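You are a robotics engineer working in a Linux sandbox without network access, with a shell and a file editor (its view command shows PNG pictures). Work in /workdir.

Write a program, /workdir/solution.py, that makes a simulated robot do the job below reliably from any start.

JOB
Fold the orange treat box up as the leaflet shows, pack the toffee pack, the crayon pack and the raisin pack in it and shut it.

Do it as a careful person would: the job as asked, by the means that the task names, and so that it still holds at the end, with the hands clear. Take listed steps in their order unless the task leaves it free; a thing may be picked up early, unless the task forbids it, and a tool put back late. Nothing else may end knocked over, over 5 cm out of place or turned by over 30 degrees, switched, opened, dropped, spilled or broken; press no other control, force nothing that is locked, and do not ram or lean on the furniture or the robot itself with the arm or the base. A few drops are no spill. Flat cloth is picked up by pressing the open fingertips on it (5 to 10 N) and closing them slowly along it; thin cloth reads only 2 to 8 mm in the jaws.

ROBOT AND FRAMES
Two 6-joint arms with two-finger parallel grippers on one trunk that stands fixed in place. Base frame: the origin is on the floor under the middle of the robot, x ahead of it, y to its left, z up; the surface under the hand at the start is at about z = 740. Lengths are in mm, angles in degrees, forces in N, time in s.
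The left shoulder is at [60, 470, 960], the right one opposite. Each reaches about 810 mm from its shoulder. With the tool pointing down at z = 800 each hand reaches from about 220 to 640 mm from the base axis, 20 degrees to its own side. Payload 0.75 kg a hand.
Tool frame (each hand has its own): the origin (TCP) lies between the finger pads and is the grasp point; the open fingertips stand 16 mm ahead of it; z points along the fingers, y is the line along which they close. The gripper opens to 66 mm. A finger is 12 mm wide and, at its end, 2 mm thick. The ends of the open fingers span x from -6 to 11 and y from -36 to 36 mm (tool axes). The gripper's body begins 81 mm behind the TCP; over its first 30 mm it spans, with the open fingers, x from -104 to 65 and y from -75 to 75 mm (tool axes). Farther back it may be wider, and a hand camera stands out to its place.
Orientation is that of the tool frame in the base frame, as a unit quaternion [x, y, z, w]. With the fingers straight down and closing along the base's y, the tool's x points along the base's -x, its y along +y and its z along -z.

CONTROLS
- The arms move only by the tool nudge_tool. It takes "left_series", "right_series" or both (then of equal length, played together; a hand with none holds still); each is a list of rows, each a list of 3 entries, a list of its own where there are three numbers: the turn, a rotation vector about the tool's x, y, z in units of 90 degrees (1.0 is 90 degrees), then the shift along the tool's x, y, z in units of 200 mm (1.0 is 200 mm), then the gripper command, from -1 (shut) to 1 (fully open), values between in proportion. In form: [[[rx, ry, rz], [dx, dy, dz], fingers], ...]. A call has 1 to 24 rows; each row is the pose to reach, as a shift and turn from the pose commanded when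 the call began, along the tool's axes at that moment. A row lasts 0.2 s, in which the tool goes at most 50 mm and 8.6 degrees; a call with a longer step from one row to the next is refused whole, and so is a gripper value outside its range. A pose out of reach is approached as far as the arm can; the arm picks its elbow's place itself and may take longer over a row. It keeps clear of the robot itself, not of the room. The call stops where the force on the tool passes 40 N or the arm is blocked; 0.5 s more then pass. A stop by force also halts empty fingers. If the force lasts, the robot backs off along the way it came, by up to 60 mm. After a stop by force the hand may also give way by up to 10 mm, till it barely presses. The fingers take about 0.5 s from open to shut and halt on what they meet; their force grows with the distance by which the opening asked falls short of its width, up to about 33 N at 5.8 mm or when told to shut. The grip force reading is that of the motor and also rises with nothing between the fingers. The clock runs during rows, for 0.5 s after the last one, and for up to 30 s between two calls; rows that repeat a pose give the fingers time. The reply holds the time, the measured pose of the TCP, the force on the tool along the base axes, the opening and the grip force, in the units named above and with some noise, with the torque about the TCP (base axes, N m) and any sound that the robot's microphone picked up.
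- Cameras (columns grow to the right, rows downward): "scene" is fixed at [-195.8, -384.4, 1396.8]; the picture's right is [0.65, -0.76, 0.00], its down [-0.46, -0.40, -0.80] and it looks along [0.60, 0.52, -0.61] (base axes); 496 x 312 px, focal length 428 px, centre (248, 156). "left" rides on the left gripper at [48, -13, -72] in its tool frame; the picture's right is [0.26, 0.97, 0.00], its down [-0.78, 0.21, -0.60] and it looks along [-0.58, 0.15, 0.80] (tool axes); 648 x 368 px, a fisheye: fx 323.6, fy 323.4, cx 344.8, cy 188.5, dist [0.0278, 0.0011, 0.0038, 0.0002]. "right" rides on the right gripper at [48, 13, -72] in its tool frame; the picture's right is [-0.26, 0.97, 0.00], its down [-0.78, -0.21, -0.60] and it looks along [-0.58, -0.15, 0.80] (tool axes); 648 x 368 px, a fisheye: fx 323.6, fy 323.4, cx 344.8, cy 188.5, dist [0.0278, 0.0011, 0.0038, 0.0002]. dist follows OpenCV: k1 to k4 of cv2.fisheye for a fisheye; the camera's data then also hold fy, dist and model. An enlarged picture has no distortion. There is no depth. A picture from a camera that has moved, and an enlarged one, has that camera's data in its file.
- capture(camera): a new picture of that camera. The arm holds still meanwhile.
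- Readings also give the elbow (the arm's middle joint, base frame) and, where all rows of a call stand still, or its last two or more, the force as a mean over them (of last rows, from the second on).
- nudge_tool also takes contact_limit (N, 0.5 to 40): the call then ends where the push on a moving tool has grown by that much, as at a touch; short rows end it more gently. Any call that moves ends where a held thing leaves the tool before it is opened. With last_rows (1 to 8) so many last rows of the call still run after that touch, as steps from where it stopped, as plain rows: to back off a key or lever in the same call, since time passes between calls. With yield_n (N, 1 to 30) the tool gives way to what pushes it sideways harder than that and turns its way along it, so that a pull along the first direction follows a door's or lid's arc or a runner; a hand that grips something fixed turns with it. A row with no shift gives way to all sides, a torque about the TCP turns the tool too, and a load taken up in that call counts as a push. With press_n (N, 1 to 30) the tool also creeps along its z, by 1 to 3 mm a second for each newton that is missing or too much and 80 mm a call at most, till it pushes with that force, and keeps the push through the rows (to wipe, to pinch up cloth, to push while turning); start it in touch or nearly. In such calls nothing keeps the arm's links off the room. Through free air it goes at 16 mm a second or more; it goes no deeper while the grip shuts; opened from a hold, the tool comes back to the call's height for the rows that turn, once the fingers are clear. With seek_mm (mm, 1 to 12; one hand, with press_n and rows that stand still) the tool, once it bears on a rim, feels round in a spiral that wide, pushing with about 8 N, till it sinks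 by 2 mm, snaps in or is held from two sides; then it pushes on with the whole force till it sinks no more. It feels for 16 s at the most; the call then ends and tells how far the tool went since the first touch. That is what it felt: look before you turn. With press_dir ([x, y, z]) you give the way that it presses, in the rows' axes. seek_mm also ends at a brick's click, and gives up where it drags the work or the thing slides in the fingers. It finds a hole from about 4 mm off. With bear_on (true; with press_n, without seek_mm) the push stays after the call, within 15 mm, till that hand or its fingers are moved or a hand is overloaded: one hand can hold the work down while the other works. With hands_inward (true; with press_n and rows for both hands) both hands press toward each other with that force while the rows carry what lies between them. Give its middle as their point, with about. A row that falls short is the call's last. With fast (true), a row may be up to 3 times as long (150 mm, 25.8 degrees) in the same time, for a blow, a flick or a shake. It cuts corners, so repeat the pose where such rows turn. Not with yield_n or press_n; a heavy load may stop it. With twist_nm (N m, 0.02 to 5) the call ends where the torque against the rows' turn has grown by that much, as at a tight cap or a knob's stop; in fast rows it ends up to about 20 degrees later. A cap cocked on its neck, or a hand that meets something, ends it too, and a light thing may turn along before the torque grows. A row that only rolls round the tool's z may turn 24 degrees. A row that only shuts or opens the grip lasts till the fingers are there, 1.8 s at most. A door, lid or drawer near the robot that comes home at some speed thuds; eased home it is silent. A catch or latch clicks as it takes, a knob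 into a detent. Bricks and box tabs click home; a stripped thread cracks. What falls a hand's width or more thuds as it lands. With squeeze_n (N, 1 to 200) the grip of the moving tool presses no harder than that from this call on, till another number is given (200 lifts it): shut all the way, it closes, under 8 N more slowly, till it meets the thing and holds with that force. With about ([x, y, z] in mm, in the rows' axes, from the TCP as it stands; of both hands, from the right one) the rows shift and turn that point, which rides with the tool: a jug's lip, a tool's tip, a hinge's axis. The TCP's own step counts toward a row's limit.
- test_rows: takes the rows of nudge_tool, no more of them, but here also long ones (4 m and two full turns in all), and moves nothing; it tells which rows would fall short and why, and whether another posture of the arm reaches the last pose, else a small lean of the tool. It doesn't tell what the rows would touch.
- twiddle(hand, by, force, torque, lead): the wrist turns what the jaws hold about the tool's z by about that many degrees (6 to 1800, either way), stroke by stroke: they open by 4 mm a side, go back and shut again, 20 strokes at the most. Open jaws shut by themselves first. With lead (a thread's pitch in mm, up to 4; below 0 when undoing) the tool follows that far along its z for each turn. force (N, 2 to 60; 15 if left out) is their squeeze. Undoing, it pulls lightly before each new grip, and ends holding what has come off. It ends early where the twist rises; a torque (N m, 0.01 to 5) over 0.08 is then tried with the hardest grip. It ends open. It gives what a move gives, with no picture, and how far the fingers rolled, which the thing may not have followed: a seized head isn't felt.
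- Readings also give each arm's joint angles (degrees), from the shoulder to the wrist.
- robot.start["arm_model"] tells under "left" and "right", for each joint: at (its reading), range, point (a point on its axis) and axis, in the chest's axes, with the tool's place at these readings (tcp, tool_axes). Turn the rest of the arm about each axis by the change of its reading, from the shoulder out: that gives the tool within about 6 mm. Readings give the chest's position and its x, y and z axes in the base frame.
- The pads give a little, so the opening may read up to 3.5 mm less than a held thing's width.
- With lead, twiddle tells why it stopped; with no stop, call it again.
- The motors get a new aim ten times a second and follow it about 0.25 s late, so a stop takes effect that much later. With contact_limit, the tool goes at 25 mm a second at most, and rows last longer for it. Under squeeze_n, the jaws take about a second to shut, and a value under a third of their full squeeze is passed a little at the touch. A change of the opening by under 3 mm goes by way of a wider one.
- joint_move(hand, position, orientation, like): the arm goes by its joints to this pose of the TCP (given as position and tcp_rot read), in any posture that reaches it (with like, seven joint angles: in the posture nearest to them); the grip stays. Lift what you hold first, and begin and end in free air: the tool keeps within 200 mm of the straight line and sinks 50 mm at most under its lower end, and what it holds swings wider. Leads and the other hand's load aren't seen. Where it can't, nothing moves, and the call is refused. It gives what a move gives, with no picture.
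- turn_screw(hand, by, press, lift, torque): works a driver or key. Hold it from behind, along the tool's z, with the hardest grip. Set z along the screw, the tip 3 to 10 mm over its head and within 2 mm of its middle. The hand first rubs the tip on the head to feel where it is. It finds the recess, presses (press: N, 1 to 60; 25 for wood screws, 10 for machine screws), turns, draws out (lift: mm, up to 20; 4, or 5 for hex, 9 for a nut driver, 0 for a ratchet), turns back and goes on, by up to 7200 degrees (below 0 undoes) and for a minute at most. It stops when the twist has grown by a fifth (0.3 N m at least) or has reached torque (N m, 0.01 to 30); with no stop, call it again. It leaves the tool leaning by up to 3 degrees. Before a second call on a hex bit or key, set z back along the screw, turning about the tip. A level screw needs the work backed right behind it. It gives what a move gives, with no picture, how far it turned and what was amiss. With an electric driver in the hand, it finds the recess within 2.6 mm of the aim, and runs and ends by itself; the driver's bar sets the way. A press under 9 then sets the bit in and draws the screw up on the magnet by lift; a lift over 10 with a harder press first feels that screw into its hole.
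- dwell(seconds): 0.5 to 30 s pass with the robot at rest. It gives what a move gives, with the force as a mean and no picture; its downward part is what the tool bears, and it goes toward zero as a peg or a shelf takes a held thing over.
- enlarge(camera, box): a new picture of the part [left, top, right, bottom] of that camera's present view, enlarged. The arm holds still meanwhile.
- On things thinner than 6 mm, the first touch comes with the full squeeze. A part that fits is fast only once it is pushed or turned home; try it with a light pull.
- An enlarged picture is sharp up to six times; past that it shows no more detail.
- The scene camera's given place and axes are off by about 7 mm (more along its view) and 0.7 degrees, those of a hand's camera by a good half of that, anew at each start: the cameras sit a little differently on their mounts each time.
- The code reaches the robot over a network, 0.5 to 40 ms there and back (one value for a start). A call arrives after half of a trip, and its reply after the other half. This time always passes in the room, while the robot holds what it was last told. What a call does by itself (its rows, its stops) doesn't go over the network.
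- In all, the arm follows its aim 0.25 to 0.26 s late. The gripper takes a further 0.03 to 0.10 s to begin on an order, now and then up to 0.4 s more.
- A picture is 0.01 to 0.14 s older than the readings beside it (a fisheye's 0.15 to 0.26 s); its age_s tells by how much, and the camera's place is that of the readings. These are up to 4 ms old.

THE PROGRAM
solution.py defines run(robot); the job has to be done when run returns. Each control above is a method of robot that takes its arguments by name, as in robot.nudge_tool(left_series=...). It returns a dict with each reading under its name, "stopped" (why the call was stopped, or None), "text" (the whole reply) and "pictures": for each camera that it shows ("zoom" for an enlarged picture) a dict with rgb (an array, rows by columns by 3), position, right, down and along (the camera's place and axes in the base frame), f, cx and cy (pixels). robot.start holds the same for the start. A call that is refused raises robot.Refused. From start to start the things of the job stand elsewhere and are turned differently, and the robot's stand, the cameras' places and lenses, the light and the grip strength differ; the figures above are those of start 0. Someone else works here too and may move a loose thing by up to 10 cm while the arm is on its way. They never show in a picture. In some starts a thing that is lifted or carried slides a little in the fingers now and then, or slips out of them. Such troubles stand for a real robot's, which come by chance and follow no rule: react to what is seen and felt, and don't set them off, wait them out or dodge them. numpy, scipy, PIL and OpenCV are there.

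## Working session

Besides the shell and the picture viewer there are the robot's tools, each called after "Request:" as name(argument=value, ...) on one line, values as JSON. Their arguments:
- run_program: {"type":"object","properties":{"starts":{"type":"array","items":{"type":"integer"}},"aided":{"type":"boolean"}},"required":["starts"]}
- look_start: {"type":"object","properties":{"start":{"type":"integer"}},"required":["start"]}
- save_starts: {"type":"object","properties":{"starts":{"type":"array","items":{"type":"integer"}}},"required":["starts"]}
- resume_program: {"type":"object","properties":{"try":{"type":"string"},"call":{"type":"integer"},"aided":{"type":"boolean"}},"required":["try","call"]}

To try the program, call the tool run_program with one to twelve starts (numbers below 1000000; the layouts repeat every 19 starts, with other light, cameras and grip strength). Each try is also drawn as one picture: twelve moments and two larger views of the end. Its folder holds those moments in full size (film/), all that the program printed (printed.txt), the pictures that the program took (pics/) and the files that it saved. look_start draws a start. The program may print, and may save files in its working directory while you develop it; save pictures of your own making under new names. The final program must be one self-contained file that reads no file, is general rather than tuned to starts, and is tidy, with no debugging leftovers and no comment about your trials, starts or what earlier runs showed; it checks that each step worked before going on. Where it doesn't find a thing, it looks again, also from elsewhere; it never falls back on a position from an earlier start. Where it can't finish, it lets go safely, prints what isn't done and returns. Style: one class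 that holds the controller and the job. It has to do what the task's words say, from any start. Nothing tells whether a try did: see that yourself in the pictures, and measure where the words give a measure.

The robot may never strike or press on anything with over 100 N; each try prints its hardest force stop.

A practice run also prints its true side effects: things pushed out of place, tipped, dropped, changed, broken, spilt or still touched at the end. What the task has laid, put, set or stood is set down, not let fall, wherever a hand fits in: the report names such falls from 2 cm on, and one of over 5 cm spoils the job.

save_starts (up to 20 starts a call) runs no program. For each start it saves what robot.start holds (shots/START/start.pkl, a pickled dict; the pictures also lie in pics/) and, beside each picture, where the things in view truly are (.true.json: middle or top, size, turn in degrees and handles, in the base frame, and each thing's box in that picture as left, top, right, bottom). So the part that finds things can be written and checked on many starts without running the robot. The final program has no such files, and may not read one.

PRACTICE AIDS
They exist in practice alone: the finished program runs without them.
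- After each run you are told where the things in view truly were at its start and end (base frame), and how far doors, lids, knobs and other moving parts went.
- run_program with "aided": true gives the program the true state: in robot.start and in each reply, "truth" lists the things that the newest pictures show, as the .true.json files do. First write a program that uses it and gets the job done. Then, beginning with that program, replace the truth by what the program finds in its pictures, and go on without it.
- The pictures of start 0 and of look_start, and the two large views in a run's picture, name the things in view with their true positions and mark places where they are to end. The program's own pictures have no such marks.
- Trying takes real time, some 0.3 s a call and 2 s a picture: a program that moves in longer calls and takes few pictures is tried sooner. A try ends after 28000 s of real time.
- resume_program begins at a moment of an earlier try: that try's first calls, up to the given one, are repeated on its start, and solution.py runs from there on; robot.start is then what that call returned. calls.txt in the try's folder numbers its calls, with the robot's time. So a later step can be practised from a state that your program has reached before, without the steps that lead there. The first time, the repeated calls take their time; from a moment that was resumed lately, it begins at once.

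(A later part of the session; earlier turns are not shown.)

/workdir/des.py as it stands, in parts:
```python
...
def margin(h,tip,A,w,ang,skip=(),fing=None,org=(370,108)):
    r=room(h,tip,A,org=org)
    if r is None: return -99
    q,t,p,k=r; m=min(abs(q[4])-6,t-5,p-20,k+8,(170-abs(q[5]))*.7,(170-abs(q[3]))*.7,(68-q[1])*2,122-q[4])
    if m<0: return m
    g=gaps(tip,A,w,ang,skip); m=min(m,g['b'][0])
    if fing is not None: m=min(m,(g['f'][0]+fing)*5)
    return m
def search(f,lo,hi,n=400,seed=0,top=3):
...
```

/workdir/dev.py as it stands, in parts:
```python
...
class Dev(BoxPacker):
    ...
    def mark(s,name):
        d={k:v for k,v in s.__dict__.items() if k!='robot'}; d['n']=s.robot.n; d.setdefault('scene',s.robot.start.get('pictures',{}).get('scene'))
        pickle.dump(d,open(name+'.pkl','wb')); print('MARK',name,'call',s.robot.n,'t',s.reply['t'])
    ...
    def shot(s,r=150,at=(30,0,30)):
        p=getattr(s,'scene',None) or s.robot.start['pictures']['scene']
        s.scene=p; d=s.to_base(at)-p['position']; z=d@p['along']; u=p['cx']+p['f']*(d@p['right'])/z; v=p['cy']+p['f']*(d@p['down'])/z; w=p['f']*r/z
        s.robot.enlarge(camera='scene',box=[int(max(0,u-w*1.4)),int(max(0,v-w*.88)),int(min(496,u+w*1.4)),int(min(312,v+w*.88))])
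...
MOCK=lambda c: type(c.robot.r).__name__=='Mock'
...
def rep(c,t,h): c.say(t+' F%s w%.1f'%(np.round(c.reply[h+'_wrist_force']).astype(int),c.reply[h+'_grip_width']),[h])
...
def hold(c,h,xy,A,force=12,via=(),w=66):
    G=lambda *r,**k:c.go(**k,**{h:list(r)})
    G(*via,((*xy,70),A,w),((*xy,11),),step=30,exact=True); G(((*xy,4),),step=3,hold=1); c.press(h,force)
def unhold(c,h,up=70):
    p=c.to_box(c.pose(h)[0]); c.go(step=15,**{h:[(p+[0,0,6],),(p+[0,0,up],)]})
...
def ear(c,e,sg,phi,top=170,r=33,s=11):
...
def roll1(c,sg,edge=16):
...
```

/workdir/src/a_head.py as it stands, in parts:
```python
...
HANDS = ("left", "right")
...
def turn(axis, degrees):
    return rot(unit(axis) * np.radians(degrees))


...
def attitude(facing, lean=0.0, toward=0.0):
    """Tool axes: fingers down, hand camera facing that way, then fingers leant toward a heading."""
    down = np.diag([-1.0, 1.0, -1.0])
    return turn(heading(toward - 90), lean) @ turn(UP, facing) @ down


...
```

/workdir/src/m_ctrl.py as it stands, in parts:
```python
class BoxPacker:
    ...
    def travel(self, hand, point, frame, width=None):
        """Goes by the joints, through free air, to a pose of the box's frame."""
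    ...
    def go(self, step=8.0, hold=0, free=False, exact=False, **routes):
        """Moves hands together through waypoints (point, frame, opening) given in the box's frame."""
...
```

Request:
resume_program(try="036_start5", call=101, aided=true)

```text
start 5: the program ran to its end; ended at 206 s after 11 calls; force stops 0; side effects: treat box right roll is still touched; treat box left inner is still touched; picture: runs/038_start5/film.png
truly, at the start (base frame, mm): orange treat box middle [399.0, 89.0, 741.0], turned -88.0 degrees; toffee pack middle [337.0, -168.0, 749.0], turned -99.0 degrees; orange treat box inside top [403.0, 89.0, 743.0], turned -88.0 degrees; crayon pack middle [540.0, -110.0, 748.0], turned -93.0 degrees; raisin pack middle [519.0, -186.0, 749.0], turned -90.0 degrees; orange treat box back wall middle [475.0, 91.0, 741.0], turned to -0.0 degrees (shut 90.0, open 0.0); orange treat box front wall middle [323.0, 86.0, 741.0], turned to 0.0 degrees (shut 90.0, open 0.0); orange treat box left outer wall middle [395.0, 197.0, 741.0], turned to -0.0 degrees (shut 90.0, open 0.0); orange treat box left back ear middle [470.0, 193.0, 741.0], turned to 0.0 degrees (shut 90.0, open 0.0); orange treat box left front ear middle [321.0, 188.0, 741.0], turned to -0.0 degrees (shut 90.0, open 0.0); orange treat box left wall top middle [394.0, 224.0, 741.0], turned to -0.0 degrees (shut 90.0, open 0.0); orange treat box right outer wall middle [403.0, -19.0, 741.0], turned to -0.0 degrees (shut 90.0, open 0.0); orange treat box left inner wall middle [393.0, 251.0, 741.0], turned to 0.0 degrees (shut 90.0, open 0.0); orange treat box right back ear middle [477.0, -11.0, 741.0], turned to 0.0 degrees (shut 90.0, open 0.0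); orange treat box right front ear middle [328.0, -16.0, 741.0], turned to -0.0 degrees (shut 90.0, open 0.0); orange treat box lid middle [549.0, 94.0, 741.0], turned to -0.0 degrees (shut 90.0, open 0.0)
truly, at the end (base frame, mm): orange treat box middle [388.0, 82.0, 741.0], turned -83.0 degrees; toffee pack middle [337.0, -168.0, 749.0], turned -99.0 degrees; orange treat box inside top [392.0, 83.0, 743.0], turned -83.0 degrees; crayon pack middle [540.0, -110.0, 748.0], turned -93.0 degrees; raisin pack middle [519.0, -186.0, 749.0], turned -90.0 degrees; orange treat box left wall top middle [379.0, 154.0, 792.0], turned to 27.3 degrees (shut 90.0, open 0.0); orange treat box right wall top middle [405.0, -53.0, 741.0], turned to -0.8 degrees (shut 90.0, open 0.0); orange treat box left inner wall middle [382.0, 131.0, 784.0], turned to 78.5 degrees (shut 90.0, open 0.0); orange treat box right inner wall middle [409.0, -79.0, 742.0], turned to 1.9 degrees (shut 90.0, open 0.0); orange treat box left outer wall middle [378.0, 160.0, 766.0], turned to 100.8 degrees (shut 90.0, open 0.0); orange treat box right outer wall middle [402.0, -25.0, 741.0], turned to -0.1 degrees (shut 90.0, open 0.0); orange treat box left front ear middle [337.0, 145.0, 770.0], turned to 120.6 degrees (shut 90.0, open 0.0); orange treat box left back ear middle [422.0, 157.0, 771.0], turned to 115.8 degrees (shut 90.0, open 0.0); orange treat box right back ear middle [462.0, -11.0, 762.0], turned to -0.9 degrees (shut 90.0, open 0.0); orange treat box right front ear middle [339.0, -27.0, 762.0], turned to -5.6 degrees (shut 90.0, open 0.0); orange treat box front wall middle [328.0, 74.0, 764.0], turned to 67.0 degrees (shut 90.0, open 0.0)
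truly, parts that move: orange treat box back wall turns from 90 (shut) to 0 (open) degrees: -0 at the start, -0 to -0 on the way, -0 at the end; orange treat box front wall turns from 90 (shut) to 0 (open) degrees: 0 at the start, 0 to 72.5 on the way, 67 at the end; orange treat box left outer wall turns from 90 (shut) to 0 (open) degrees: -0 at the start, -0 to 101.3 on the way, 100.8 at the end; orange treat box left back ear turns from 90 (shut) to 0 (open) degrees: 0 at the start, 0 to 118 on the way, 115.8 at the end; orange treat box left front ear turns from 90 (shut) to 0 (open) degrees: -0 at the start, -0 to 123.6 on the way, 120.6 at the end; orange treat box left wall top turns from 90 (shut) to 0 (open) degrees: -0 at the start, -0 to 54.4 on the way, 27.3 at the end; orange treat box right outer wall turns from 90 (shut) to 0 (open) degrees: -0 at the start, -0.2 to 0.9 on the way, -0.1 at the end; orange treat box left inner wall turns from 90 (shut) to 0 (open) degrees: 0 at the start, 0 to 104.7 on the way, 78.5 at the end
103 back F[ 2 -3 -1] w46.1 L[  0.1 191.7 109.3] e[ 0.1 -1.3  1.7] box[0. 0. 2.] -1 t0 rfe=-6 lo=42 li=19 B~66 F~72 LID~66
105 up F[-2  4  2] w48.0 L[ 1.3 80.8 71.9] e[ 1.3  2.8 -0.7] box[0. 0. 2.] -1 t0 lfe=120 rfe=-6 lbe=113 lo=99 lt=13 li=37 B~64 F~69 LID~65
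106 over F[-2  3  5] w54.4 L[ 2.3 68.6 48.7] e[ 2.3 -2.4  4.1] box[0. 0. 1.] -1 t0 F=66 lfe=119 rfe=-6 lbe=118 lo=100 lt=54 li=41 B~63
107 roll F[-3 -4 17] w34.9 L[ 2.5 59.6 46.8] e[  2.5 -10.9  15.2] box[0. 0. 1.] -1 t0 F=66 lfe=124 rfe=-6 lbe=118 lo=101 lt=46 li=54 B~64
108 roll F[-6  1 30] w31.7 L[ 2.8 60.3 46.7] e[  2.8 -13.7  20.1] box[0. 0. 1.] -1 t0 F=65 lfe=121 rfe=-6 lbe=117 lo=101 lt=24 li=79 B~63
109 roll F[ 2 -6 14] w29.4 L[ 2.7 62.2 47.4] e[  2.7 -17.3  23.8] box[0. 0. 1.] -1 t0 F=64 lfe=118 rfe=-6 lbe=113 lo=100 lt=6 li=98 B~62
110 squeezed F[-3 -2 31] w28.5 L[ 2.8 62.6 47.4] e[  2.8 -17.4  23.8] box[0. 0. 1.] -1 t0 F=64 lfe=116 rfe=-6 lbe=112 lo=100 li=105 B~62
MARK squeezed call 110 t 204.5
111 let go F[-1 -5 19] w41.3 L[ 2.9 64.7 44.7] e[  2.9 -15.3  21.1] box[0. 0. 1.] -1 t0 F=67 lfe=121 rfe=-6 lbe=116 lo=101 lt=27 li=78 B~65
```

```bash
cd /workdir
cat >> dev.py <<'E'
def wallin(c,e,top=88):
    h='left'; G=lambda *r,**k:c.go(**k,**{h:list(r)})
    A=attitude(170,42,-100); c.travel(h,(e*60,160,110),A,0)
    x=lambda a:e*(51.5+36/np.tan(np.radians(a))+7.5)
    G(((e*(120 if e>0 else 92),150,60),),((e*(120 if e>0 else 92),90,40),),step=25)
    G(((x(60),62,36),),((x(top),62,36),),step=8,hold=1); rep(c,'wall in',h)
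    G(((e*80,75,40),),((e*(115 if e>0 else 85),130,70),),((e*(115 if e>0 else 85),160,110),),step=20); rep(c,'off',h)
def roll4(c,sg):
    h=HANDS[sg<0]; G=lambda *r,**k:c.go(**k,**{h:list(r)}); Y=np.array([0,sg,0.])
    def Bp(y,z): return (np.array([0,sg*(y-30),z+2.6]),None,60)
    G(Bp(70,88),Bp(56,74),Bp(50,58),step=8,hold=1); rep(c,'over',h)
    G(Bp(56,74),Bp(75,90),Bp(110,112),step=12)
    def S(ya,z,yb=None):
        yb=ya+46 if yb is None else yb; return (np.array([0,sg*(ya+yb)/2,z+2.6]),None,yb-ya)
    G(S(80,118),S(160,112),step=20,hold=1); rep(c,'back',h)
    G(S(165,66),step=20); G(S(128,76),S(100,86),S(74,86),step=8,hold=1); rep(c,'up',h)
    G(S(60,74,108),S(54,58,104),step=6,hold=1); rep(c,'over',h)
    G(S(53,42,100),step=6,hold=1); rep(c,'roll',h)
    G(S(56,31,92),step=6,hold=1); rep(c,'roll',h)
    G(S(64,23,87),step=6,hold=1); rep(c,'roll',h)
    G(S(73,21,86),step=5,hold=1); rep(c,'roll',h)
    p=S(75,21,85)[0]
    G((p,None,0),hold=3); rep(c,'squeezed',h); c.mark('squeezed')
    G((p,None,40),hold=3); rep(c,'let go',h)
E
cat > ex/e20.py <<'E'
def run(robot):
    c=Dev(robot,state='/workdir/runs/036_start5/lears.pkl'); h='left'
    tb=(lambda:None) if MOCK(c) else c.true_box
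    wallin(c,1); wallin(c,-1); tb(); c.mark('in')
    roll1(c,1); c.mark('up'); roll4(c,1); c.shot(110,(0,40,30))
E
./b ex/e20.py && python3 mock.py 5 2>&1| grep -v "^[0-9]" | tail
```

```text
MARK in call 99 t 16.8
MARK up call 109 t 35.8
MARK squeezed call 120 t 54.5
mock ok t=56 calls=30 pics=1
left [ 12.   4.  93. -80.  18.  91.] [ 62.  42. 143.  97.  57. 158.]
```

Request:
resume_program(try="036_start5", call=91, aided=true)

```text
start 5: the program ran to its end; ended at 223 s after 31 calls; force stops 0; side effects: treat box right roll is still touched; treat box left inner is still touched; picture: runs/039_start5/film.png
truly, at the start (base frame, mm): orange treat box middle [399.0, 89.0, 741.0], turned -88.0 degrees; toffee pack middle [337.0, -168.0, 749.0], turned -99.0 degrees; orange treat box inside top [403.0, 89.0, 743.0], turned -88.0 degrees; crayon pack middle [540.0, -110.0, 748.0], turned -93.0 degrees; raisin pack middle [519.0, -186.0, 749.0], turned -90.0 degrees; orange treat box back wall middle [475.0, 91.0, 741.0], turned to -0.0 degrees (shut 90.0, open 0.0); orange treat box front wall middle [323.0, 86.0, 741.0], turned to 0.0 degrees (shut 90.0, open 0.0); orange treat box left outer wall middle [395.0, 197.0, 741.0], turned to -0.0 degrees (shut 90.0, open 0.0); orange treat box left back ear middle [470.0, 193.0, 741.0], turned to 0.0 degrees (shut 90.0, open 0.0); orange treat box left front ear middle [321.0, 188.0, 741.0], turned to -0.0 degrees (shut 90.0, open 0.0); orange treat box left wall top middle [394.0, 224.0, 741.0], turned to -0.0 degrees (shut 90.0, open 0.0); orange treat box right outer wall middle [403.0, -19.0, 741.0], turned to -0.0 degrees (shut 90.0, open 0.0); orange treat box left inner wall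 middle [393.0, 251.0, 741.0], turned to 0.0 degrees (shut 90.0, open 0.0); orange treat box right back ear middle [477.0, -11.0, 741.0], turned to 0.0 degrees (shut 90.0, open 0.0); orange treat box right front ear middle [328.0, -16.0, 741.0], turned to -0.0 degrees (shut 90.0, open 0.0); orange treat box lid middle [549.0, 94.0, 741.0], turned to -0.0 degrees (shut 90.0, open 0.0)
truly, at the end (base frame, mm): orange treat box middle [389.0, 82.0, 741.0], turned -83.0 degrees; toffee pack middle [337.0, -168.0, 749.0], turned -99.0 degrees; orange treat box inside top [393.0, 82.0, 743.0], turned -83.0 degrees; crayon pack middle [540.0, -110.0, 748.0], turned -93.0 degrees; raisin pack middle [519.0, -186.0, 749.0], turned -90.0 degrees; orange treat box left inner wall middle [381.0, 149.0, 777.0], turned to 122.1 degrees (shut 90.0, open 0.0); orange treat box left wall top middle [379.0, 163.0, 794.0], turned to 23.4 degrees (shut 90.0, open 0.0); orange treat box left outer wall middle [379.0, 165.0, 766.0], turned to 90.0 degrees (shut 90.0, open 0.0); orange treat box right wall top middle [406.0, -53.0, 741.0], turned to -0.8 degrees (shut 90.0, open 0.0); orange treat box right inner wall middle [409.0, -80.0, 742.0], turned to 1.9 degrees (shut 90.0, open 0.0); orange treat box left front ear middle [344.0, 157.0, 770.0], turned to 89.5 degrees (shut 90.0, open 0.0); orange treat box right outer wall middle [402.0, -25.0, 741.0], turned to -0.1 degrees (shut 90.0, open 0.0); orange treat box left back ear middle [416.0, 166.0, 770.0], turned to 89.5 degrees (shut 90.0, open 0.0); orange treat box right back ear middle [459.0, -12.0, 764.0], turned to -1.0 degrees (shut 90.0, open 0.0); orange treat box right front ear middle [342.0, -26.0, 763.0], turned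 to -5.6 degrees (shut 90.0, open 0.0); orange treat box front wall middle [332.0, 75.0, 765.0], turned to 74.5 degrees (shut 90.0, open 0.0)
truly, parts that move: orange treat box back wall turns from 90 (shut) to 0 (open) degrees: -0 at the start, -0 to 92.8 on the way, 72.9 at the end; orange treat box front wall turns from 90 (shut) to 0 (open) degrees: 0 at the start, 0 to 92.8 on the way, 74.5 at the end; orange treat box left outer wall turns from 90 (shut) to 0 (open) degrees: -0 at the start, -0.2 to 93 on the way, 90 at the end; orange treat box left back ear turns from 90 (shut) to 0 (open) degrees: 0 at the start, 0 to 160.5 on the way, 89.5 at the end; orange treat box left front ear turns from 90 (shut) to 0 (open) degrees: -0 at the start, -0 to 151.5 on the way, 89.5 at the end; orange treat box left wall top turns from 90 (shut) to 0 (open) degrees: -0 at the start, -0 to 25.7 on the way, 23.4 at the end; orange treat box right outer wall turns from 90 (shut) to 0 (open) degrees: -0 at the start, -0.9 to 2.6 on the way, -0.1 at the end; orange treat box left inner wall turns from 90 (shut) to 0 (open) degrees: 0 at the start, 0 to 123.9 on the way, 122.1 at the end
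94 wall in F[ 6 -2 -3] w0.0 L[64.3 62.2 35.9] e[ 4.   0.2 -0.1] box[-1.  0.  2.] 0 t0 B=93 LID=6 rfe=-6 lbe=83 lw=6 F~72
95 off F[ 3 -2 -2] w0.0 L[114.9 159.1 105.5] e[-0.1 -0.9 -4.5] box[-1.  0.  2.] 0 t0 F=73 B=74 rfe=-6 lbe=83 LID~75
98 wall in F[-6  5  5] w0.0 L[-64.1  62.3  34.9] e[-3.8  0.3 -1.1] box[0. 0. 1.] -1 t0 F=93 lfe=78 rfe=-6 lbe=83 li=16 B~74
99 off F[ 2 -2 -1] w0.0 L[-83.7 160.7 111.5] e[1.3 0.7 1.5] box[ 1. -0.  2.] -1 t0 F=78 B=74 lfe=78 rfe=-6 li=16 LID~75
MARK in call 99 t 182.4
106 touch F[-4 10  7] w60.8 L[  0.8 157.3   6.4] e[ 0.8  7.  -1.1] box[0. 0. 2.] 0 t0 lfe=78 rfe=-6 lbe=83 li=16 B~74 F~78
107 lift 30 F[ 1  1 -2] w60.2 L[  0.4 142.1  48.2] e[0.4 2.6 1.7] box[0. 0. 5.] 0 t2 lfe=78 rfe=-6 lbe=83 lo=8 lt=8 li=30 B~74 F~78 LID~75
108 lift 60 F[-1  4  1] w60.2 L[  0.5 107.   84.4] e[ 0.5  3.8 -0.9] box[0. 0. 8.] 0 t4 lfe=78 rfe=-6 lbe=83 lo=25 lt=14 li=41 ro=3 B~74 F~78 LID~75
109 lift 90 F[-2  6  1] w60.2 L[ 0.5 55.2 98.4] e[ 0.5  2.5 -1.1] box[0. 0. 4.] 0 t1 lfe=83 rfe=-6 lbe=83 lo=71 lt=9 li=33 B~74 F~76 LID~75
MARK up call 109 t 201.7
110 over F[-1  4  4] w60.2 L[ 2.8 20.3 62.6] e[2.8 0.3 2. ] box[0. 0. 1.] 0 t0 F=75 B=73 lfe=101 rfe=-6 lo=93 lt=20 li=65
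112 back F[ 2 -3 -1] w46.1 L[ -0.2 182.3 116.2] e[-0.2 -0.7  1.6] box[0. 0. 2.] 0 t0 lfe=78 rfe=-6 lo=47 lt=6 li=30 B~73 F~75 LID~74
114 up F[-1  4  1] w45.8 L[-0.8 98.2 87.9] e[-0.8  1.2 -0.7] box[0. 0. 2.] 0 t0 lfe=87 rfe=-6 lbe=86 lo=82 lt=8 li=35 B~72 F~74 LID~74
115 over F[-3  3  4] w49.9 L[ 1.2 79.2 62.6] e[1.2 0.2 2. ] box[0. 0. 1.] 0 t0 lfe=90 rfe=-6 lbe=91 lo=90 lt=18 li=68 B~72 F~74 LID~74
116 roll F[-1  3  3] w46.7 L[ 1.  76.2 46.5] e[ 1.  -0.3  1.9] box[0. 0. 2.] 0 t0 lfe=93 rfe=-6 lbe=93 lo=91 lt=20 li=98 B~72 F~74 LID~74
117 roll F[-2  1  4] w35.8 L[ 0.5 70.2 36.6] e[ 0.5 -3.8  3. ] box[0. 0. 2.] 0 t0 F=74 lfe=89 rfe=-6 lbe=89 lo=88 lt=15 li=115 B~72
118 roll F[-4  1 15] w24.3 L[ 1.  71.9 33.8] e[ 1.  -3.6  8.2] box[0. 0. 1.] 0 t0 F=74 lfe=91 rfe=-6 lbe=91 lo=91 lt=19 li=124 B~72
119 roll F[-6  0 20] w21.4 L[ 1.3 73.2 33.5] e[ 1.3 -6.3  9.9] box[0. 0. 1.] 0 t0 F=74 lfe=90 rfe=-6 lbe=90 lo=90 lt=23 li=124 B~73
120 squeezed F[-4  0 21] w20.5 L[ 1.4 73.6 33.4] e[ 1.4 -6.4  9.8] box[0. 0. 1.] 0 t0 F=74 lfe=90 rfe=-6 lbe=90 lo=90 lt=26 li=123 B~74
MARK squeezed call 120 t 221.0
121 let go F[ 2 -2  4] w40.0 L[ 0.3 77.1 27.1] e[ 0.3 -2.9  3.5] box[0. 0. 1.] 0 t0 F=74 lfe=90 rfe=-6 lbe=90 lo=90 lt=23 li=122 B~74
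```

```bash
cd /workdir
cat > /tmp/d4.py <<'E'
import sys
exec(open('/workdir/des.py').read())
h=sys.argv[1]; sg=1 if h=='left' else -1
for e,nm in ((1,'back'),(-1,'front')):
    def f(x):
        A=attitude(*x[:3])
        for a in (90,65):
            ang={'front':78,'back':76,h+' back ear':83,h+' front ear':80}; ang[nm]=a
            yield margin(h,(e*(51.5+36/np.tan(np.radians(a))+8),sg*x[3],36),A,0,ang,fing=12 if a>80 else None)
    print(h,nm); search(f,(-180,10,sg*-90-60,55),(180,55,sg*-90+60,72),n=500)
E
(OMP_NUM_THREADS=1 python3 /tmp/d4.py left > /tmp/l.txt & OMP_NUM_THREADS=1 python3 /tmp/d4.py right > /tmp/r.txt; wait); cat /tmp/l.txt /tmp/r.txt
```

```text
left back
   [-91.  55. -88.  71.] 16
   [ 99.  52. -53.  69.] 9
   [-161.   53. -143.   68.] 12
left front
   [ -87.   12. -143.   59.] 40
   [  82.   10. -138.   60.] 37
   [ -88.   11. -147.   69.] 40
right back
   [42. 55. 36. 64.] 14
   [-31.  47.  31.  61.] 9
   [-132.   50.   30.   62.] 9
right front
   [-0. 10. 52. 72.] 42
   [39. 13. 67. 67.] 43
   [44. 14. 76. 57.] 41
```

```bash
cd /workdir && cat >> dev.py <<'E'
def wallin2(c,e,sg,top=88):
    h=HANDS[sg<0]; G=lambda *r,**k:c.go(**k,**{h:list(r)})
    if e>0:
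        c.travel(h,(80,sg*165,130),attitude(0,38,-sg*85),0); x=lambda a:51.5+95/np.tan(np.radians(a))+7.5
        G(((125,sg*150,100),),((125,sg*88,90),),step=25); G(((x(top),sg*88,95),),step=10,hold=1); rep(c,'wall in',h)
        G(((100,sg*100,95),),((100,sg*150,120),),step=20)
    else:
        c.travel(h,(-70,sg*110,110),attitude(0,20,-sg*70),0); x=lambda a:-(51.5+36/np.tan(np.radians(a))+7.5)
        G(((-92,sg*70,70),),((-92,sg*62,36),),step=25); G(((x(top),sg*62,36),),step=8,hold=1); rep(c,'wall in',h)
        G(((-85,sg*62,40),),((-85,sg*90,110),),step=20)
    rep(c,'off',h)
def lift(c,sg):
    h=HANDS[sg<0]; G=lambda *r,**k:c.go(**k,**{h:list(r)}); A=attitude(0,30,0); w=60
    def B(y,z): return (np.array([0,sg*(y-w/2),z]),A,w)
    c.travel(h,(0,sg*150,110),A,w)
    A=attitude(0,30,0); A=turn((1,0,0),-sg*6)@A
    B=lambda y,z:(np.array([0,sg*y,z])+A[:,1]*np.sign(A[1,1])*(-sg*w/2),A,w)
    G(B(198,50),B(198,10),step=20,exact=True); G(B(198,3.5),step=3,hold=1); rep(c,'down',h)
    G(B(190,3.5),B(180,3.5),step=3,hold=1); rep(c,'touch',h)
    def E(a,over): a=np.radians(a); return B(83.2+107*np.cos(a)-over,max(3.5,1.5+107*np.sin(a)-min(8,a*40)))
    for lo,hi in ((3,12),(15,30),(36,60),(66,90)):
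        G(*[E(a,10-a/9) for a in range(lo,hi+1,3)],step=12,hold=1); rep(c,'lift %d'%hi,h)
def over(c,sg):
    h=HANDS[sg<0]; G=lambda *r,**k:c.go(**k,**{h:list(r)}); A=attitude(0,30,0)
    def Bp(y,z): return (np.array([0,sg*(y-30),z+2.6]),A,60)
    G(Bp(84,84),Bp(70,76),step=8,hold=1); rep(c,'over',h)
    G(Bp(58,64),Bp(53,52),step=8,hold=1); rep(c,'over',h)
    G(Bp(56,70),Bp(75,90),Bp(110,112),step=12)
    G(Bp(140,118),Bp(215,112),step=20,hold=1); rep(c,'back',h)
E
cat > ex/e21.py <<'E'
def run(robot):
    c=Dev(robot,state='/workdir/runs/036_start5/lears.pkl'); h='left'
    tb=(lambda:None) if MOCK(c) else c.true_box
    unhold(c,'right',60); c.go(step=30,right=[((0,-150,110),)])
    c.travel('left',(0,140,100),attitude(167,41,-104),0); hold(c,'left',(0,112),None,15,w=0); tb()
    ear(c,-1,-1,78,160); tb()
    ear(c,1,-1,70,160); tb(); c.mark('ears')
    wallin2(c,1,-1); wallin2(c,-1,-1); tb(); c.mark('in')
    lift(c,-1); c.mark('up'); over(c,-1); c.mark('over')
E
./b ex/e21.py && python3 mock.py 5 2>&1| grep -v "^[0-9]" | tail
```

```text
MARK ears call 117 t 41.0
MARK in call 125 t 54.8
MARK up call 133 t 70.0
MARK over call 137 t 77.8
mock ok t=78 calls=46 pics=0
left [ 21.   9. 119.  52.  18. 117.] [ 31.  36. 133.  96.  47. 151.]
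right [ 31.  25.  36. -49.  24. -15.] [ 66.  62. 106.  61.  64.  93.]
```

Request:
resume_program(try="036_start5", call=91, aided=true)

```text
start 5: the program ran to its end; ended at 250 s after 51 calls; force stops 0; side effects: treat box left side is still touched; picture: runs/040_start5/film.png
truly, at the start (base frame, mm): orange treat box middle [399.0, 89.0, 741.0], turned -88.0 degrees; toffee pack middle [337.0, -168.0, 749.0], turned -99.0 degrees; orange treat box inside top [403.0, 89.0, 743.0], turned -88.0 degrees; crayon pack middle [540.0, -110.0, 748.0], turned -93.0 degrees; raisin pack middle [519.0, -186.0, 749.0], turned -90.0 degrees; orange treat box back wall middle [475.0, 91.0, 741.0], turned to -0.0 degrees (shut 90.0, open 0.0); orange treat box front wall middle [323.0, 86.0, 741.0], turned to 0.0 degrees (shut 90.0, open 0.0); orange treat box left outer wall middle [395.0, 197.0, 741.0], turned to -0.0 degrees (shut 90.0, open 0.0); orange treat box left back ear middle [470.0, 193.0, 741.0], turned to 0.0 degrees (shut 90.0, open 0.0); orange treat box left front ear middle [321.0, 188.0, 741.0], turned to -0.0 degrees (shut 90.0, open 0.0); orange treat box left wall top middle [394.0, 224.0, 741.0], turned to -0.0 degrees (shut 90.0, open 0.0); orange treat box right outer wall middle [403.0, -19.0, 741.0], turned to -0.0 degrees (shut 90.0, open 0.0); orange treat box left inner wall middle [393.0, 251.0, 741.0], turned to 0.0 degrees (shut 90.0, open 0.0); orange treat box right back ear middle [477.0, -11.0, 741.0], turned to 0.0 degrees (shut 90.0, open 0.0); orange treat box right front ear middle [328.0, -16.0, 741.0], turned to -0.0 degrees (shut 90.0, open 0.0); orange treat box lid middle [549.0, 94.0, 741.0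], turned to -0.0 degrees (shut 90.0, open 0.0)
truly, at the end (base frame, mm): orange treat box middle [383.0, 86.0, 742.0], turned -84.0 degrees; toffee pack middle [337.0, -168.0, 749.0], turned -99.0 degrees; orange treat box inside top [387.0, 86.0, 743.0], turned -84.0 degrees; crayon pack middle [540.0, -110.0, 748.0], turned -93.0 degrees; raisin pack middle [519.0, -186.0, 749.0], turned -90.0 degrees; orange treat box left outer wall middle [371.0, 193.0, 741.0], turned to 0.1 degrees (shut 90.0, open 0.0); orange treat box left wall top middle [368.0, 221.0, 741.0], turned to 0.9 degrees (shut 90.0, open 0.0); orange treat box left inner wall middle [365.0, 247.0, 748.0], turned to 16.0 degrees (shut 90.0, open 0.0); orange treat box left front ear middle [337.0, 166.0, 770.0], turned to 77.9 degrees (shut 90.0, open 0.0); orange treat box left back ear middle [411.0, 172.0, 770.0], turned to 82.7 degrees (shut 90.0, open 0.0); orange treat box right inner wall middle [398.0, -43.0, 800.0], turned to 1.0 degrees (shut 90.0, open 0.0); orange treat box left lid wing middle [453.0, 184.0, 837.0], turned to 0.3 degrees (shut 90.0, open 0.0); orange treat box right wall top middle [397.0, -38.0, 773.0], turned to 44.4 degrees (shut 90.0, open 0.0); orange treat box back wall middle [442.0, 93.0, 765.0], turned to 72.7 degrees (shut 90.0, open 0.0); handle tip middle [359.0, 342.0, 746.0], turned 0.0 degrees; orange treat box front wall middle [326.0, 80.0, 765.0], turned to 74.5 degrees (shut 90.0, open 0.0)
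truly, parts that move: orange treat box back wall turns from 90 (shut) to 0 (open) degrees: -0 at the start, -0 to 73.9 on the way, 72.7 at the end; orange treat box front wall turns from 90 (shut) to 0 (open) degrees: 0 at the start, 0 to 90.7 on the way, 74.5 at the end; orange treat box left outer wall turns from 90 (shut) to 0 (open) degrees: -0 at the start, -0.1 to 0.5 on the way, 0.1 at the end; orange treat box left back ear turns from 90 (shut) to 0 (open) degrees: 0 at the start, 0 to 82.8 on the way, 82.7 at the end; orange treat box left front ear turns from 90 (shut) to 0 (open) degrees: -0 at the start, -0 to 78 on the way, 77.9 at the end; orange treat box left wall top turns from 90 (shut) to 0 (open) degrees: -0 at the start, -0 to 0.9 on the way, 0.9 at the end; orange treat box right outer wall turns from 90 (shut) to 0 (open) degrees: -0 at the start, -0.6 to 68.9 on the way, 34 at the end; orange treat box left inner wall turns from 90 (shut) to 0 (open) degrees: 0 at the start, 0 to 16 on the way, 16 at the end
0 F[-2 -5  1] w0.0 R[ 27.5 -90.3  22.8] e[ 3.3 -4.8 -0.3] box[0. 1. 2.] -0 t0 lfe=78 rfe=78 lbe=83 rbe=82 li=16 B~92 F~72 LID~91
116 ear 140 F[-4 -6  1] w0.0 R[ 32.4 -60.4  18.7] e[ 0.3 -2.8 -1.6] box[0. 1. 1.] -0 t0 B=67 lfe=78 rfe=78 lbe=83 rbe=132 li=16 F~72 LID~66
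117 ear 160 F[-4 -6  1] w0.0 R[ 39.6 -52.9  16.2] e[-0.3 -2.1 -1.2] box[0. 1. 1.] -0 t0 B=66 lfe=78 rfe=78 lbe=83 rbe=155 li=16 F~72 LID~66
119 off F[-1  1 -2] w0.0 R[  31.4 -132.9  122.2] e[-0.2 -0.5  1.7] box[0. 1. 2.] -0 t0 F=73 B=66 lfe=78 lbe=83 rbe=80 li=16 LID~65
MARK ears call 119 t 209.2
122 wall in F[ 5  4 -2] w0.0 R[ 64.5 -88.6  93.6] e[ 2.1 -0.6 -1.4] box[0. 0. 2.] -0 t0 lfe=78 lbe=83 rbe=80 li=16 B~91 F~72
123 off F[ 4  3 -1] w0.0 R[  98.3 -148.4  119. ] e[-1.7  1.6 -1. ] box[0. 0. 2.] -0 t0 F=73 B=74 lfe=78 lbe=83 rbe=80 li=16 LID~75
126 wall in F[-4 -5  2] w0.0 R[-61.5 -63.3  36.7] e[-1.2 -1.3  0.7] box[0. 0. 1.] -0 t0 F=91 lfe=78 rfe=78 lbe=83 rbe=80 li=16 B~74 LID~75
127 off F[ 2  3 -1] w0.0 R[-82.7 -91.1 112.3] e[ 2.3 -1.1  2.3] box[0. 0. 1.] -0 t0 F=78 B=74 lfe=78 rfe=78 lbe=83 li=16 LID~75
MARK in call 127 t 223.7
133 down F[-2 -3  2] w59.8 R[   0.2 -168.9    6.1] e[ 0.2 -0.7 -0.5] box[0. 0. 1.] -0 t0 lfe=78 rfe=78 lbe=83 rbe=80 li=16 B~74 F~78 LID~75
134 touch F[ -5 -11   7] w60.8 R[   1.6 -157.1    5.4] e[ 1.6 -7.  -1.2] box[0. 0. 2.] -0 t0 lfe=78 rfe=78 lbe=83 rbe=80 li=16 B~74 F~78 LID~75
135 lift 12 F[ 0 -6 -2] w60.8 R[   2.8 -156.4   16.2] e[ 2.8 -7.  -2.6] box[0. 1. 2.] -0 t0 lfe=78 rfe=78 lbe=83 rbe=80 li=16 ro=3 rt=3 B~74 F~78 LID~75
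136 lift 30 F[-2 -4 -2] w60.5 R[   3.  -145.5   48.8] e[ 3.  -6.2 -1.3] box[0. 1. 1.] -0 t0 lfe=78 rfe=78 lbe=83 rbe=80 li=16 ro=12 rt=14 ri=13 B~74 F~78 LID~75
137 lift 60 F[-2 -6  1] w60.2 R[   2.4 -108.1   88.3] e[ 2.4 -4.5 -1. ] box[0. 1. 2.] -0 t0 lfe=78 rfe=78 lbe=83 rbe=80 li=16 ro=36 rt=27 ri=13 B~74 F~78 LID~75
138 lift 90 F[-2 -6  2] w60.2 R[  1.7 -56.  104.5] e[ 1.7 -2.6  0.9] box[0. 1. 1.] -0 t0 lfe=78 rfe=83 lbe=83 rbe=82 li=16 ro=69 rt=27 ri=12 B~73 F~76 LID~74
MARK up call 138 t 242.4
139 over F[-2 -6  2] w60.2 R[  2.2 -41.8  77.5] e[ 2.2 -1.8 -1.1] box[0. 1. 1.] -0 t0 lfe=78 rfe=78 lbe=83 rbe=80 li=16 ro=51 rt=78 ri=12 B~73 F~76
140 over F[-3 -5  6] w59.8 R[  2.1 -21.4  61.5] e[2.1 1.6 6.9] box[0. 1. 1.] -0 t0 F=74 B=73 lfe=78 rfe=93 lbe=83 rbe=96 li=16 rt=87 ri=13
142 back F[ 2  4 -1] w59.8 R[   0.  -184.6  117.4] e[0.  0.4 2.8] box[0. 1. 2.] -0 t0 F=74 B=73 lfe=78 lbe=83 li=16 rt=44 LID~74
MARK over call 142 t 250.4
```

```bash
cd /workdir
cat >> dev.py <<'E'
def roll5(c,sg):
    h=HANDS[sg<0]; G=lambda *r,**k:c.go(**k,**{h:list(r)})
    def S(ya,z,yb=None):
        yb=ya+46 if yb is None else yb; return (np.array([0,sg*(ya+yb)/2,z+2.6]),attitude(0,30,0),yb-ya)
    G(S(165,100),S(165,62),step=20); G(S(135,70),S(105,80),S(76,80),step=8,hold=1); rep(c,'up',h)
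    G(S(58,70,108),S(50,56,104),step=6,hold=1); rep(c,'over',h)
    G(S(48,40,98),step=6,hold=1); rep(c,'roll',h)
    G(S(52,28,90),step=6,hold=1); rep(c,'roll',h)
    G(S(62,20,87),step=6,hold=1); rep(c,'roll',h)
    G(S(73,17,86),step=5,hold=1); rep(c,'roll',h)
    p=S(75,17,85)[0]
    G((p,None,0),hold=3); rep(c,'squeezed',h); c.mark('squeezed')
    G((p,None,40),hold=3); rep(c,'let go',h)
E
cat > ex/e22.py <<'E'
def run(robot):
    c=Dev(robot,state='/workdir/runs/040_start5/over.pkl')
    roll5(c,-1); c.shot(110,(0,-40,30))
E
./b ex/e22.py && python3 mock.py 5 2>&1| grep -v "^[0-9]" | tail
```

```text
MARK squeezed call 150 t 12.4
mock ok t=14 calls=9 pics=1
right [ 56.  26.  72. -41.  37.  78.] [ 64.  50. 101. -34.  51.  84.]
```

Request:
resume_program(try="040_start5", call=142, aided=true)

```text
start 5: the program ran to its end; ended at 266 s after 10 calls; force stops 0; side effects: treat box right side is still touched; treat box right roll is still touched; treat box right inner is still touched; treat box left side is still touched; picture: runs/041_start5/film.png
truly, at the start (base frame, mm): orange treat box middle [399.0, 89.0, 741.0], turned -88.0 degrees; toffee pack middle [337.0, -168.0, 749.0], turned -99.0 degrees; orange treat box inside top [403.0, 89.0, 743.0], turned -88.0 degrees; crayon pack middle [540.0, -110.0, 748.0], turned -93.0 degrees; raisin pack middle [519.0, -186.0, 749.0], turned -90.0 degrees; orange treat box back wall middle [475.0, 91.0, 741.0], turned to -0.0 degrees (shut 90.0, open 0.0); orange treat box front wall middle [323.0, 86.0, 741.0], turned to 0.0 degrees (shut 90.0, open 0.0); orange treat box left outer wall middle [395.0, 197.0, 741.0], turned to -0.0 degrees (shut 90.0, open 0.0); orange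 treat box left back ear middle [470.0, 193.0, 741.0], turned to 0.0 degrees (shut 90.0, open 0.0); orange treat box left front ear middle [321.0, 188.0, 741.0], turned to -0.0 degrees (shut 90.0, open 0.0); orange treat box left wall top middle [394.0, 224.0, 741.0], turned to -0.0 degrees (shut 90.0, open 0.0); orange treat box right outer wall middle [403.0, -19.0, 741.0], turned to -0.0 degrees (shut 90.0, open 0.0); orange treat box left inner wall middle [393.0, 251.0, 741.0], turned to 0.0 degrees (shut 90.0, open 0.0); orange treat box right back ear middle [477.0, -11.0, 741.0], turned to 0.0 degrees (shut 90.0, open 0.0); orange treat box right front ear middle [328.0, -16.0, 741.0], turned to -0.0 degrees (shut 90.0, open 0.0); orange treat box lid middle [549.0, 94.0, 741.0], turned to -0.0 degrees (shut 90.0, open 0.0)
truly, at the end (base frame, mm): orange treat box middle [384.0, 86.0, 741.0], turned -83.0 degrees; toffee pack middle [337.0, -168.0, 749.0], turned -99.0 degrees; orange treat box inside top [388.0, 87.0, 743.0], turned -83.0 degrees; crayon pack middle [540.0, -110.0, 748.0], turned -93.0 degrees; raisin pack middle [519.0, -186.0, 749.0], turned -90.0 degrees; orange treat box left outer wall middle [371.0, 194.0, 741.0], turned to -0.1 degrees (shut 90.0, open 0.0); orange treat box right inner wall middle [391.0, 24.0, 791.0], turned to 51.0 degrees (shut 90.0, open 0.0); orange treat box left wall top middle [368.0, 221.0, 741.0], turned to 0.9 degrees (shut 90.0, open 0.0); orange treat box right wall top middle [394.0, -2.0, 792.0], turned to 57.2 degrees (shut 90.0, open 0.0); orange treat box left inner wall middle [365.0, 247.0, 748.0], turned to 15.9 degrees (shut 90.0, open 0.0); orange treat box right outer wall middle [394.0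, -1.0, 766.0], turned to 80.1 degrees (shut 90.0, open 0.0); orange treat box right front ear middle [356.0, 1.0, 770.0], turned to 85.7 degrees (shut 90.0, open 0.0); orange treat box left front ear middle [336.0, 166.0, 770.0], turned to 77.9 degrees (shut 90.0, open 0.0); orange treat box right back ear middle [430.0, 12.0, 770.0], turned to 91.8 degrees (shut 90.0, open 0.0); orange treat box left back ear middle [412.0, 173.0, 770.0], turned to 82.7 degrees (shut 90.0, open 0.0); orange treat box right lid wing middle [475.0, 7.0, 837.0], turned to 1.4 degrees (shut 90.0, open 0.0)
truly, parts that move: orange treat box back wall turns from 90 (shut) to 0 (open) degrees: -0 at the start, -0 to 73.9 on the way, 72.7 at the end; orange treat box front wall turns from 90 (shut) to 0 (open) degrees: 0 at the start, 0 to 90.7 on the way, 74.5 at the end; orange treat box left outer wall turns from 90 (shut) to 0 (open) degrees: -0 at the start, -0.1 to 0.5 on the way, -0.1 at the end; orange treat box left back ear turns from 90 (shut) to 0 (open) degrees: 0 at the start, 0 to 82.8 on the way, 82.7 at the end; orange treat box left front ear turns from 90 (shut) to 0 (open) degrees: -0 at the start, -0 to 78 on the way, 77.9 at the end; orange treat box left wall top turns from 90 (shut) to 0 (open) degrees: -0 at the start, -0 to 0.9 on the way, 0.9 at the end; orange treat box right outer wall turns from 90 (shut) to 0 (open) degrees: -0 at the start, -0.6 to 96.6 on the way, 80.1 at the end; orange treat box left inner wall turns from 90 (shut) to 0 (open) degrees: 0 at the start, 0 to 16 on the way, 15.9 at the end
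144 up F[-2 -6  1] w45.8 R[   1.4 -102.8   80.7] e[ 1.4 -3.8 -1.9] box[0. 1. 2.] -0 t0 lfe=78 rfe=80 lbe=83 rbe=80 li=16 ro=63 rt=64 ri=4 B~73 F~74 LID~74
145 over F[-3 -6  5] w54.7 R[  1.4 -77.9  62.8] e[ 1.4 -0.9  4.2] box[0. 1. 1.] -0 t0 lfe=78 rfe=89 lbe=83 rbe=91 li=16 ro=74 rt=83 ri=12 B~72 F~74 LID~73
146 roll F[-3 -3  8] w50.2 R[  1.6 -67.9  52.5] e[1.6 5.1 9.9] box[0. 1. 1.] -0 t0 lfe=78 rfe=87 lbe=83 rbe=110 li=16 ro=83 rt=66 ri=37 B~73 F~74 LID~74
147 roll F[-5 -7 17] w38.7 R[  2.9 -63.   52.8] e[ 2.9  8.  22.2] box[0. 1. 1.] -0 t0 lfe=78 rfe=95 lbe=83 rbe=94 li=16 ro=88 rt=64 ri=35 B~74 F~74 LID~75
148 roll F[-8  0 26] w25.6 R[  3.9 -62.9  52.4] e[ 3.9 11.6 29.8] box[0. 1. 1.] -0 t0 lfe=78 rfe=117 lbe=83 rbe=118 li=16 ro=96 rt=63 ri=30 B~74 F~74 LID~75
149 roll F[ 0  4 13] w16.3 R[  4.6 -67.1  52.7] e[ 4.6 12.4 33.1] box[1. 1. 1.] 1 t0 lfe=78 rfe=116 lbe=83 rbe=117 li=16 ro=96 rt=58 ri=44 B~73 F~73 LID~74
150 squeezed F[-7 -6 26] w11.5 R[  4.8 -69.1  52.8] e[ 4.8 10.9 33.2] box[1. 1. 1.] 1 t0 lfe=78 rfe=112 lbe=83 rbe=113 li=16 ro=97 rt=46 ri=72 B~72 F~72 LID~73
MARK squeezed call 150 t 264.4
151 let go F[-6 -5 22] w40.0 R[  5.  -69.5  52.4] e[ 5.  10.5 32.8] box[1. 1. 1.] 1 t0 lfe=78 rfe=86 lbe=83 rbe=92 li=16 ro=80 rt=57 ri=51 B~72 F~72 LID~72
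```

```bash
cd /workdir
cat >> dev.py <<'E'
def roll6(c,sg):
    h=HANDS[sg<0]; G=lambda *r,**k:c.go(**k,**{h:list(r)})
    def S(ya,z,yb=None):
        yb=ya+46 if yb is None else yb; return (np.array([0,sg*(ya+yb)/2,z+2.6]),attitude(0,30,0),yb-ya)
    def P(f,th): c.arms[h].push=c.axes@np.array([0,-sg*np.cos(np.radians(th)),-np.sin(np.radians(th))])*f*(not MOCK(c))
    G(S(165,100),S(165,62),step=20); G(S(135,70),S(105,80),S(76,80),step=8)
    P(4,70); G(S(58,70,108),S(48,56,104),step=6,hold=1); rep(c,'over',h)
    P(5,105); G(S(45,42,104),step=6,hold=1); rep(c,'roll',h)
    P(5,120); G(S(47,32,102),step=6,hold=1); rep(c,'roll',h); c.mark('half')
    G(S(50,29,90),step=6,hold=1); rep(c,'roll',h)
    P(3,90); G(S(58,22,86),step=6,hold=1); rep(c,'roll',h)
    G(S(66,18,86),step=6,hold=1); rep(c,'roll',h)
    G(S(73,17,86),step=5,hold=1); rep(c,'roll',h)
    p=S(75,17,85)[0]
    G((p,None,0),hold=3); rep(c,'squeezed',h); c.mark('squeezed'); P(0,0)
    G((p,None,40),hold=3); rep(c,'let go',h)
E
sed -i 's/roll5/roll6/' ex/e22.py; ./b ex/e22.py && python3 mock.py 5 2>&1| grep -v "^[0-9]" | tail
```

```text
MARK half call 147 t 8.5
MARK squeezed call 152 t 13.6
mock ok t=15 calls=11 pics=1
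right [ 56.  26.  71. -41.  37.  78.] [ 64.  50. 101. -34.  51.  84.]
```

Request:
resume_program(try="040_start5", call=142, aided=true)

```text
start 5: the program ran to its end; ended at 267 s after 12 calls; force stops 0; side effects: treat box right inner is still touched; treat box left side is still touched; picture: runs/042_start5/film.png
truly, at the start (base frame, mm): orange treat box middle [399.0, 89.0, 741.0], turned -88.0 degrees; toffee pack middle [337.0, -168.0, 749.0], turned -99.0 degrees; orange treat box inside top [403.0, 89.0, 743.0], turned -88.0 degrees; crayon pack middle [540.0, -110.0, 748.0], turned -93.0 degrees; raisin pack middle [519.0, -186.0, 749.0], turned -90.0 degrees; orange treat box back wall middle [475.0, 91.0, 741.0], turned to -0.0 degrees (shut 90.0, open 0.0); orange treat box front wall middle [323.0, 86.0, 741.0], turned to 0.0 degrees (shut 90.0, open 0.0); orange treat box left outer wall middle [395.0, 197.0, 741.0], turned to -0.0 degrees (shut 90.0, open 0.0); orange treat box left back ear middle [470.0, 193.0, 741.0], turned to 0.0 degrees (shut 90.0, open 0.0); orange treat box left front ear middle [321.0, 188.0, 741.0], turned to -0.0 degrees (shut 90.0, open 0.0); orange treat box left wall top middle [394.0, 224.0, 741.0], turned to -0.0 degrees (shut 90.0, open 0.0); orange treat box right outer wall middle [403.0, -19.0, 741.0], turned to -0.0 degrees (shut 90.0, open 0.0); orange treat box left inner wall middle [393.0, 251.0, 741.0], turned to 0.0 degrees (shut 90.0, open 0.0); orange treat box right back ear middle [477.0, -11.0, 741.0], turned to 0.0 degrees (shut 90.0, open 0.0); orange treat box right front ear middle [328.0, -16.0, 741.0], turned to -0.0 degrees (shut 90.0, open 0.0); orange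 treat box lid middle [549.0, 94.0, 741.0], turned to -0.0 degrees (shut 90.0, open 0.0)
truly, at the end (base frame, mm): orange treat box middle [383.0, 86.0, 741.0], turned -84.0 degrees; toffee pack middle [337.0, -168.0, 749.0], turned -99.0 degrees; orange treat box inside top [387.0, 86.0, 743.0], turned -84.0 degrees; crayon pack middle [540.0, -110.0, 748.0], turned -93.0 degrees; raisin pack middle [519.0, -186.0, 749.0], turned -90.0 degrees; orange treat box right inner wall middle [390.0, 18.0, 775.0], turned to 107.8 degrees (shut 90.0, open 0.0); orange treat box right outer wall middle [392.0, 3.0, 766.0], turned to 89.0 degrees (shut 90.0, open 0.0); orange treat box right wall top middle [391.0, 4.0, 793.0], turned to 43.7 degrees (shut 90.0, open 0.0); orange treat box left outer wall middle [371.0, 193.0, 741.0], turned to -0.1 degrees (shut 90.0, open 0.0); orange treat box left wall top middle [368.0, 221.0, 741.0], turned to 1.0 degrees (shut 90.0, open 0.0); orange treat box right front ear middle [356.0, 2.0, 769.0], turned to 89.1 degrees (shut 90.0, open 0.0); orange treat box left inner wall middle [365.0, 247.0, 748.0], turned to 15.9 degrees (shut 90.0, open 0.0); orange treat box right back ear middle [428.0, 10.0, 770.0], turned to 89.1 degrees (shut 90.0, open 0.0); orange treat box left front ear middle [337.0, 166.0, 769.0], turned to 77.9 degrees (shut 90.0, open 0.0); orange treat box left back ear middle [410.0, 172.0, 770.0], turned to 82.7 degrees (shut 90.0, open 0.0); orange treat box front wall middle [325.0, 80.0, 765.0], turned to 75.7 degrees (shut 90.0, open 0.0)
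truly, parts that move: orange treat box back wall turns from 90 (shut) to 0 (open) degrees: -0 at the start, -0 to 72.7 on the way, 72.7 at the end; orange treat box front wall turns from 90 (shut) to 0 (open) degrees: 0 at the start, 0 to 75.7 on the way, 75.7 at the end; orange treat box left outer wall turns from 90 (shut) to 0 (open) degrees: -0 at the start, -0.1 to 0.3 on the way, -0.1 at the end; orange treat box left back ear turns from 90 (shut) to 0 (open) degrees: 0 at the start, 0 to 82.7 on the way, 82.7 at the end; orange treat box left front ear turns from 90 (shut) to 0 (open) degrees: -0 at the start, -0 to 77.9 on the way, 77.9 at the end; orange treat box left wall top turns from 90 (shut) to 0 (open) degrees: -0 at the start, -0 to 1 on the way, 1 at the end; orange treat box right outer wall turns from 90 (shut) to 0 (open) degrees: -0 at the start, -0 to 93.8 on the way, 89 at the end; orange treat box left inner wall turns from 90 (shut) to 0 (open) degrees: 0 at the start, 0 to 16 on the way, 15.9 at the end
145 over F[-3 -5  4] w61.4 R[ -9.4 -69.3  55. ] e[-9.4  6.7 -3.6] box[0. 1. 1.] -0 t0 F=75 lfe=78 rfe=116 lbe=83 rbe=120 li=16 ro=89 rt=77 ri=15 B~74
146 roll F[-5  2  9] w60.2 R[ -8.5 -70.4  44.9] e[-8.5  4.1  0.3] box[0. 1. 1.] -0 t0 F=75 lfe=78 rfe=95 lbe=83 rbe=118 li=16 ro=91 rt=45 ri=64 B~75
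147 roll F[-8  2 13] w55.4 R[ -6.7 -69.1  41. ] e[-6.7  5.4  6.4] box[0. 1. 1.] -0 t0 F=75 lfe=78 rfe=104 lbe=83 rbe=116 li=16 ro=94 rt=27 ri=88 B~75
MARK half call 147 t 260.2
148 roll F[-11   2  15] w40.3 R[ -5.8 -66.5  39.7] e[-5.8  3.5  8.1] box[0. 1. 1.] 1 t0 F=75 lfe=78 rfe=90 lbe=83 rbe=101 li=16 ro=90 rt=17 ri=104 B~72
149 roll F[0 2 7] w28.5 R[ -2.  -70.9  25.3] e[-2.   1.1  0.7] box[0. 1. 1.] 1 t0 F=75 lfe=78 rfe=89 lbe=83 rbe=89 li=16 ro=89 rt=42 ri=107 B~72
150 roll F[-1  4 15] w23.7 R[ -2.1 -70.8  24.8] e[-2.1  5.2  4.2] box[0. 1. 1.] 1 t0 F=75 lfe=78 rfe=89 lbe=83 rbe=89 li=16 ro=89 rt=42 ri=111 B~73
151 roll F[ 4 15 -1] w20.5 R[ -3.4 -72.3  25. ] e[-3.4  7.2  5.4] box[0. 1. 1.] -0 t0 F=75 lfe=78 rfe=89 lbe=83 rbe=89 li=16 ro=90 rt=42 ri=114 B~73
152 squeezed F[0 4 7] w19.8 R[ -3.5 -72.6  24.9] e[-3.5  7.4  5.3] box[0. 1. 1.] -0 t0 F=76 lfe=78 rfe=89 lbe=83 rbe=89 li=16 ro=90 rt=43 ri=114 B~74
MARK squeezed call 152 t 265.6
153 let go F[-1  4  4] w40.6 R[ -3.5 -76.   21.6] e[-3.5  4.   2. ] box[0. 1. 1.] -0 t0 F=76 lfe=78 rfe=89 lbe=83 rbe=89 li=16 ro=89 rt=44 ri=108 B~74
```

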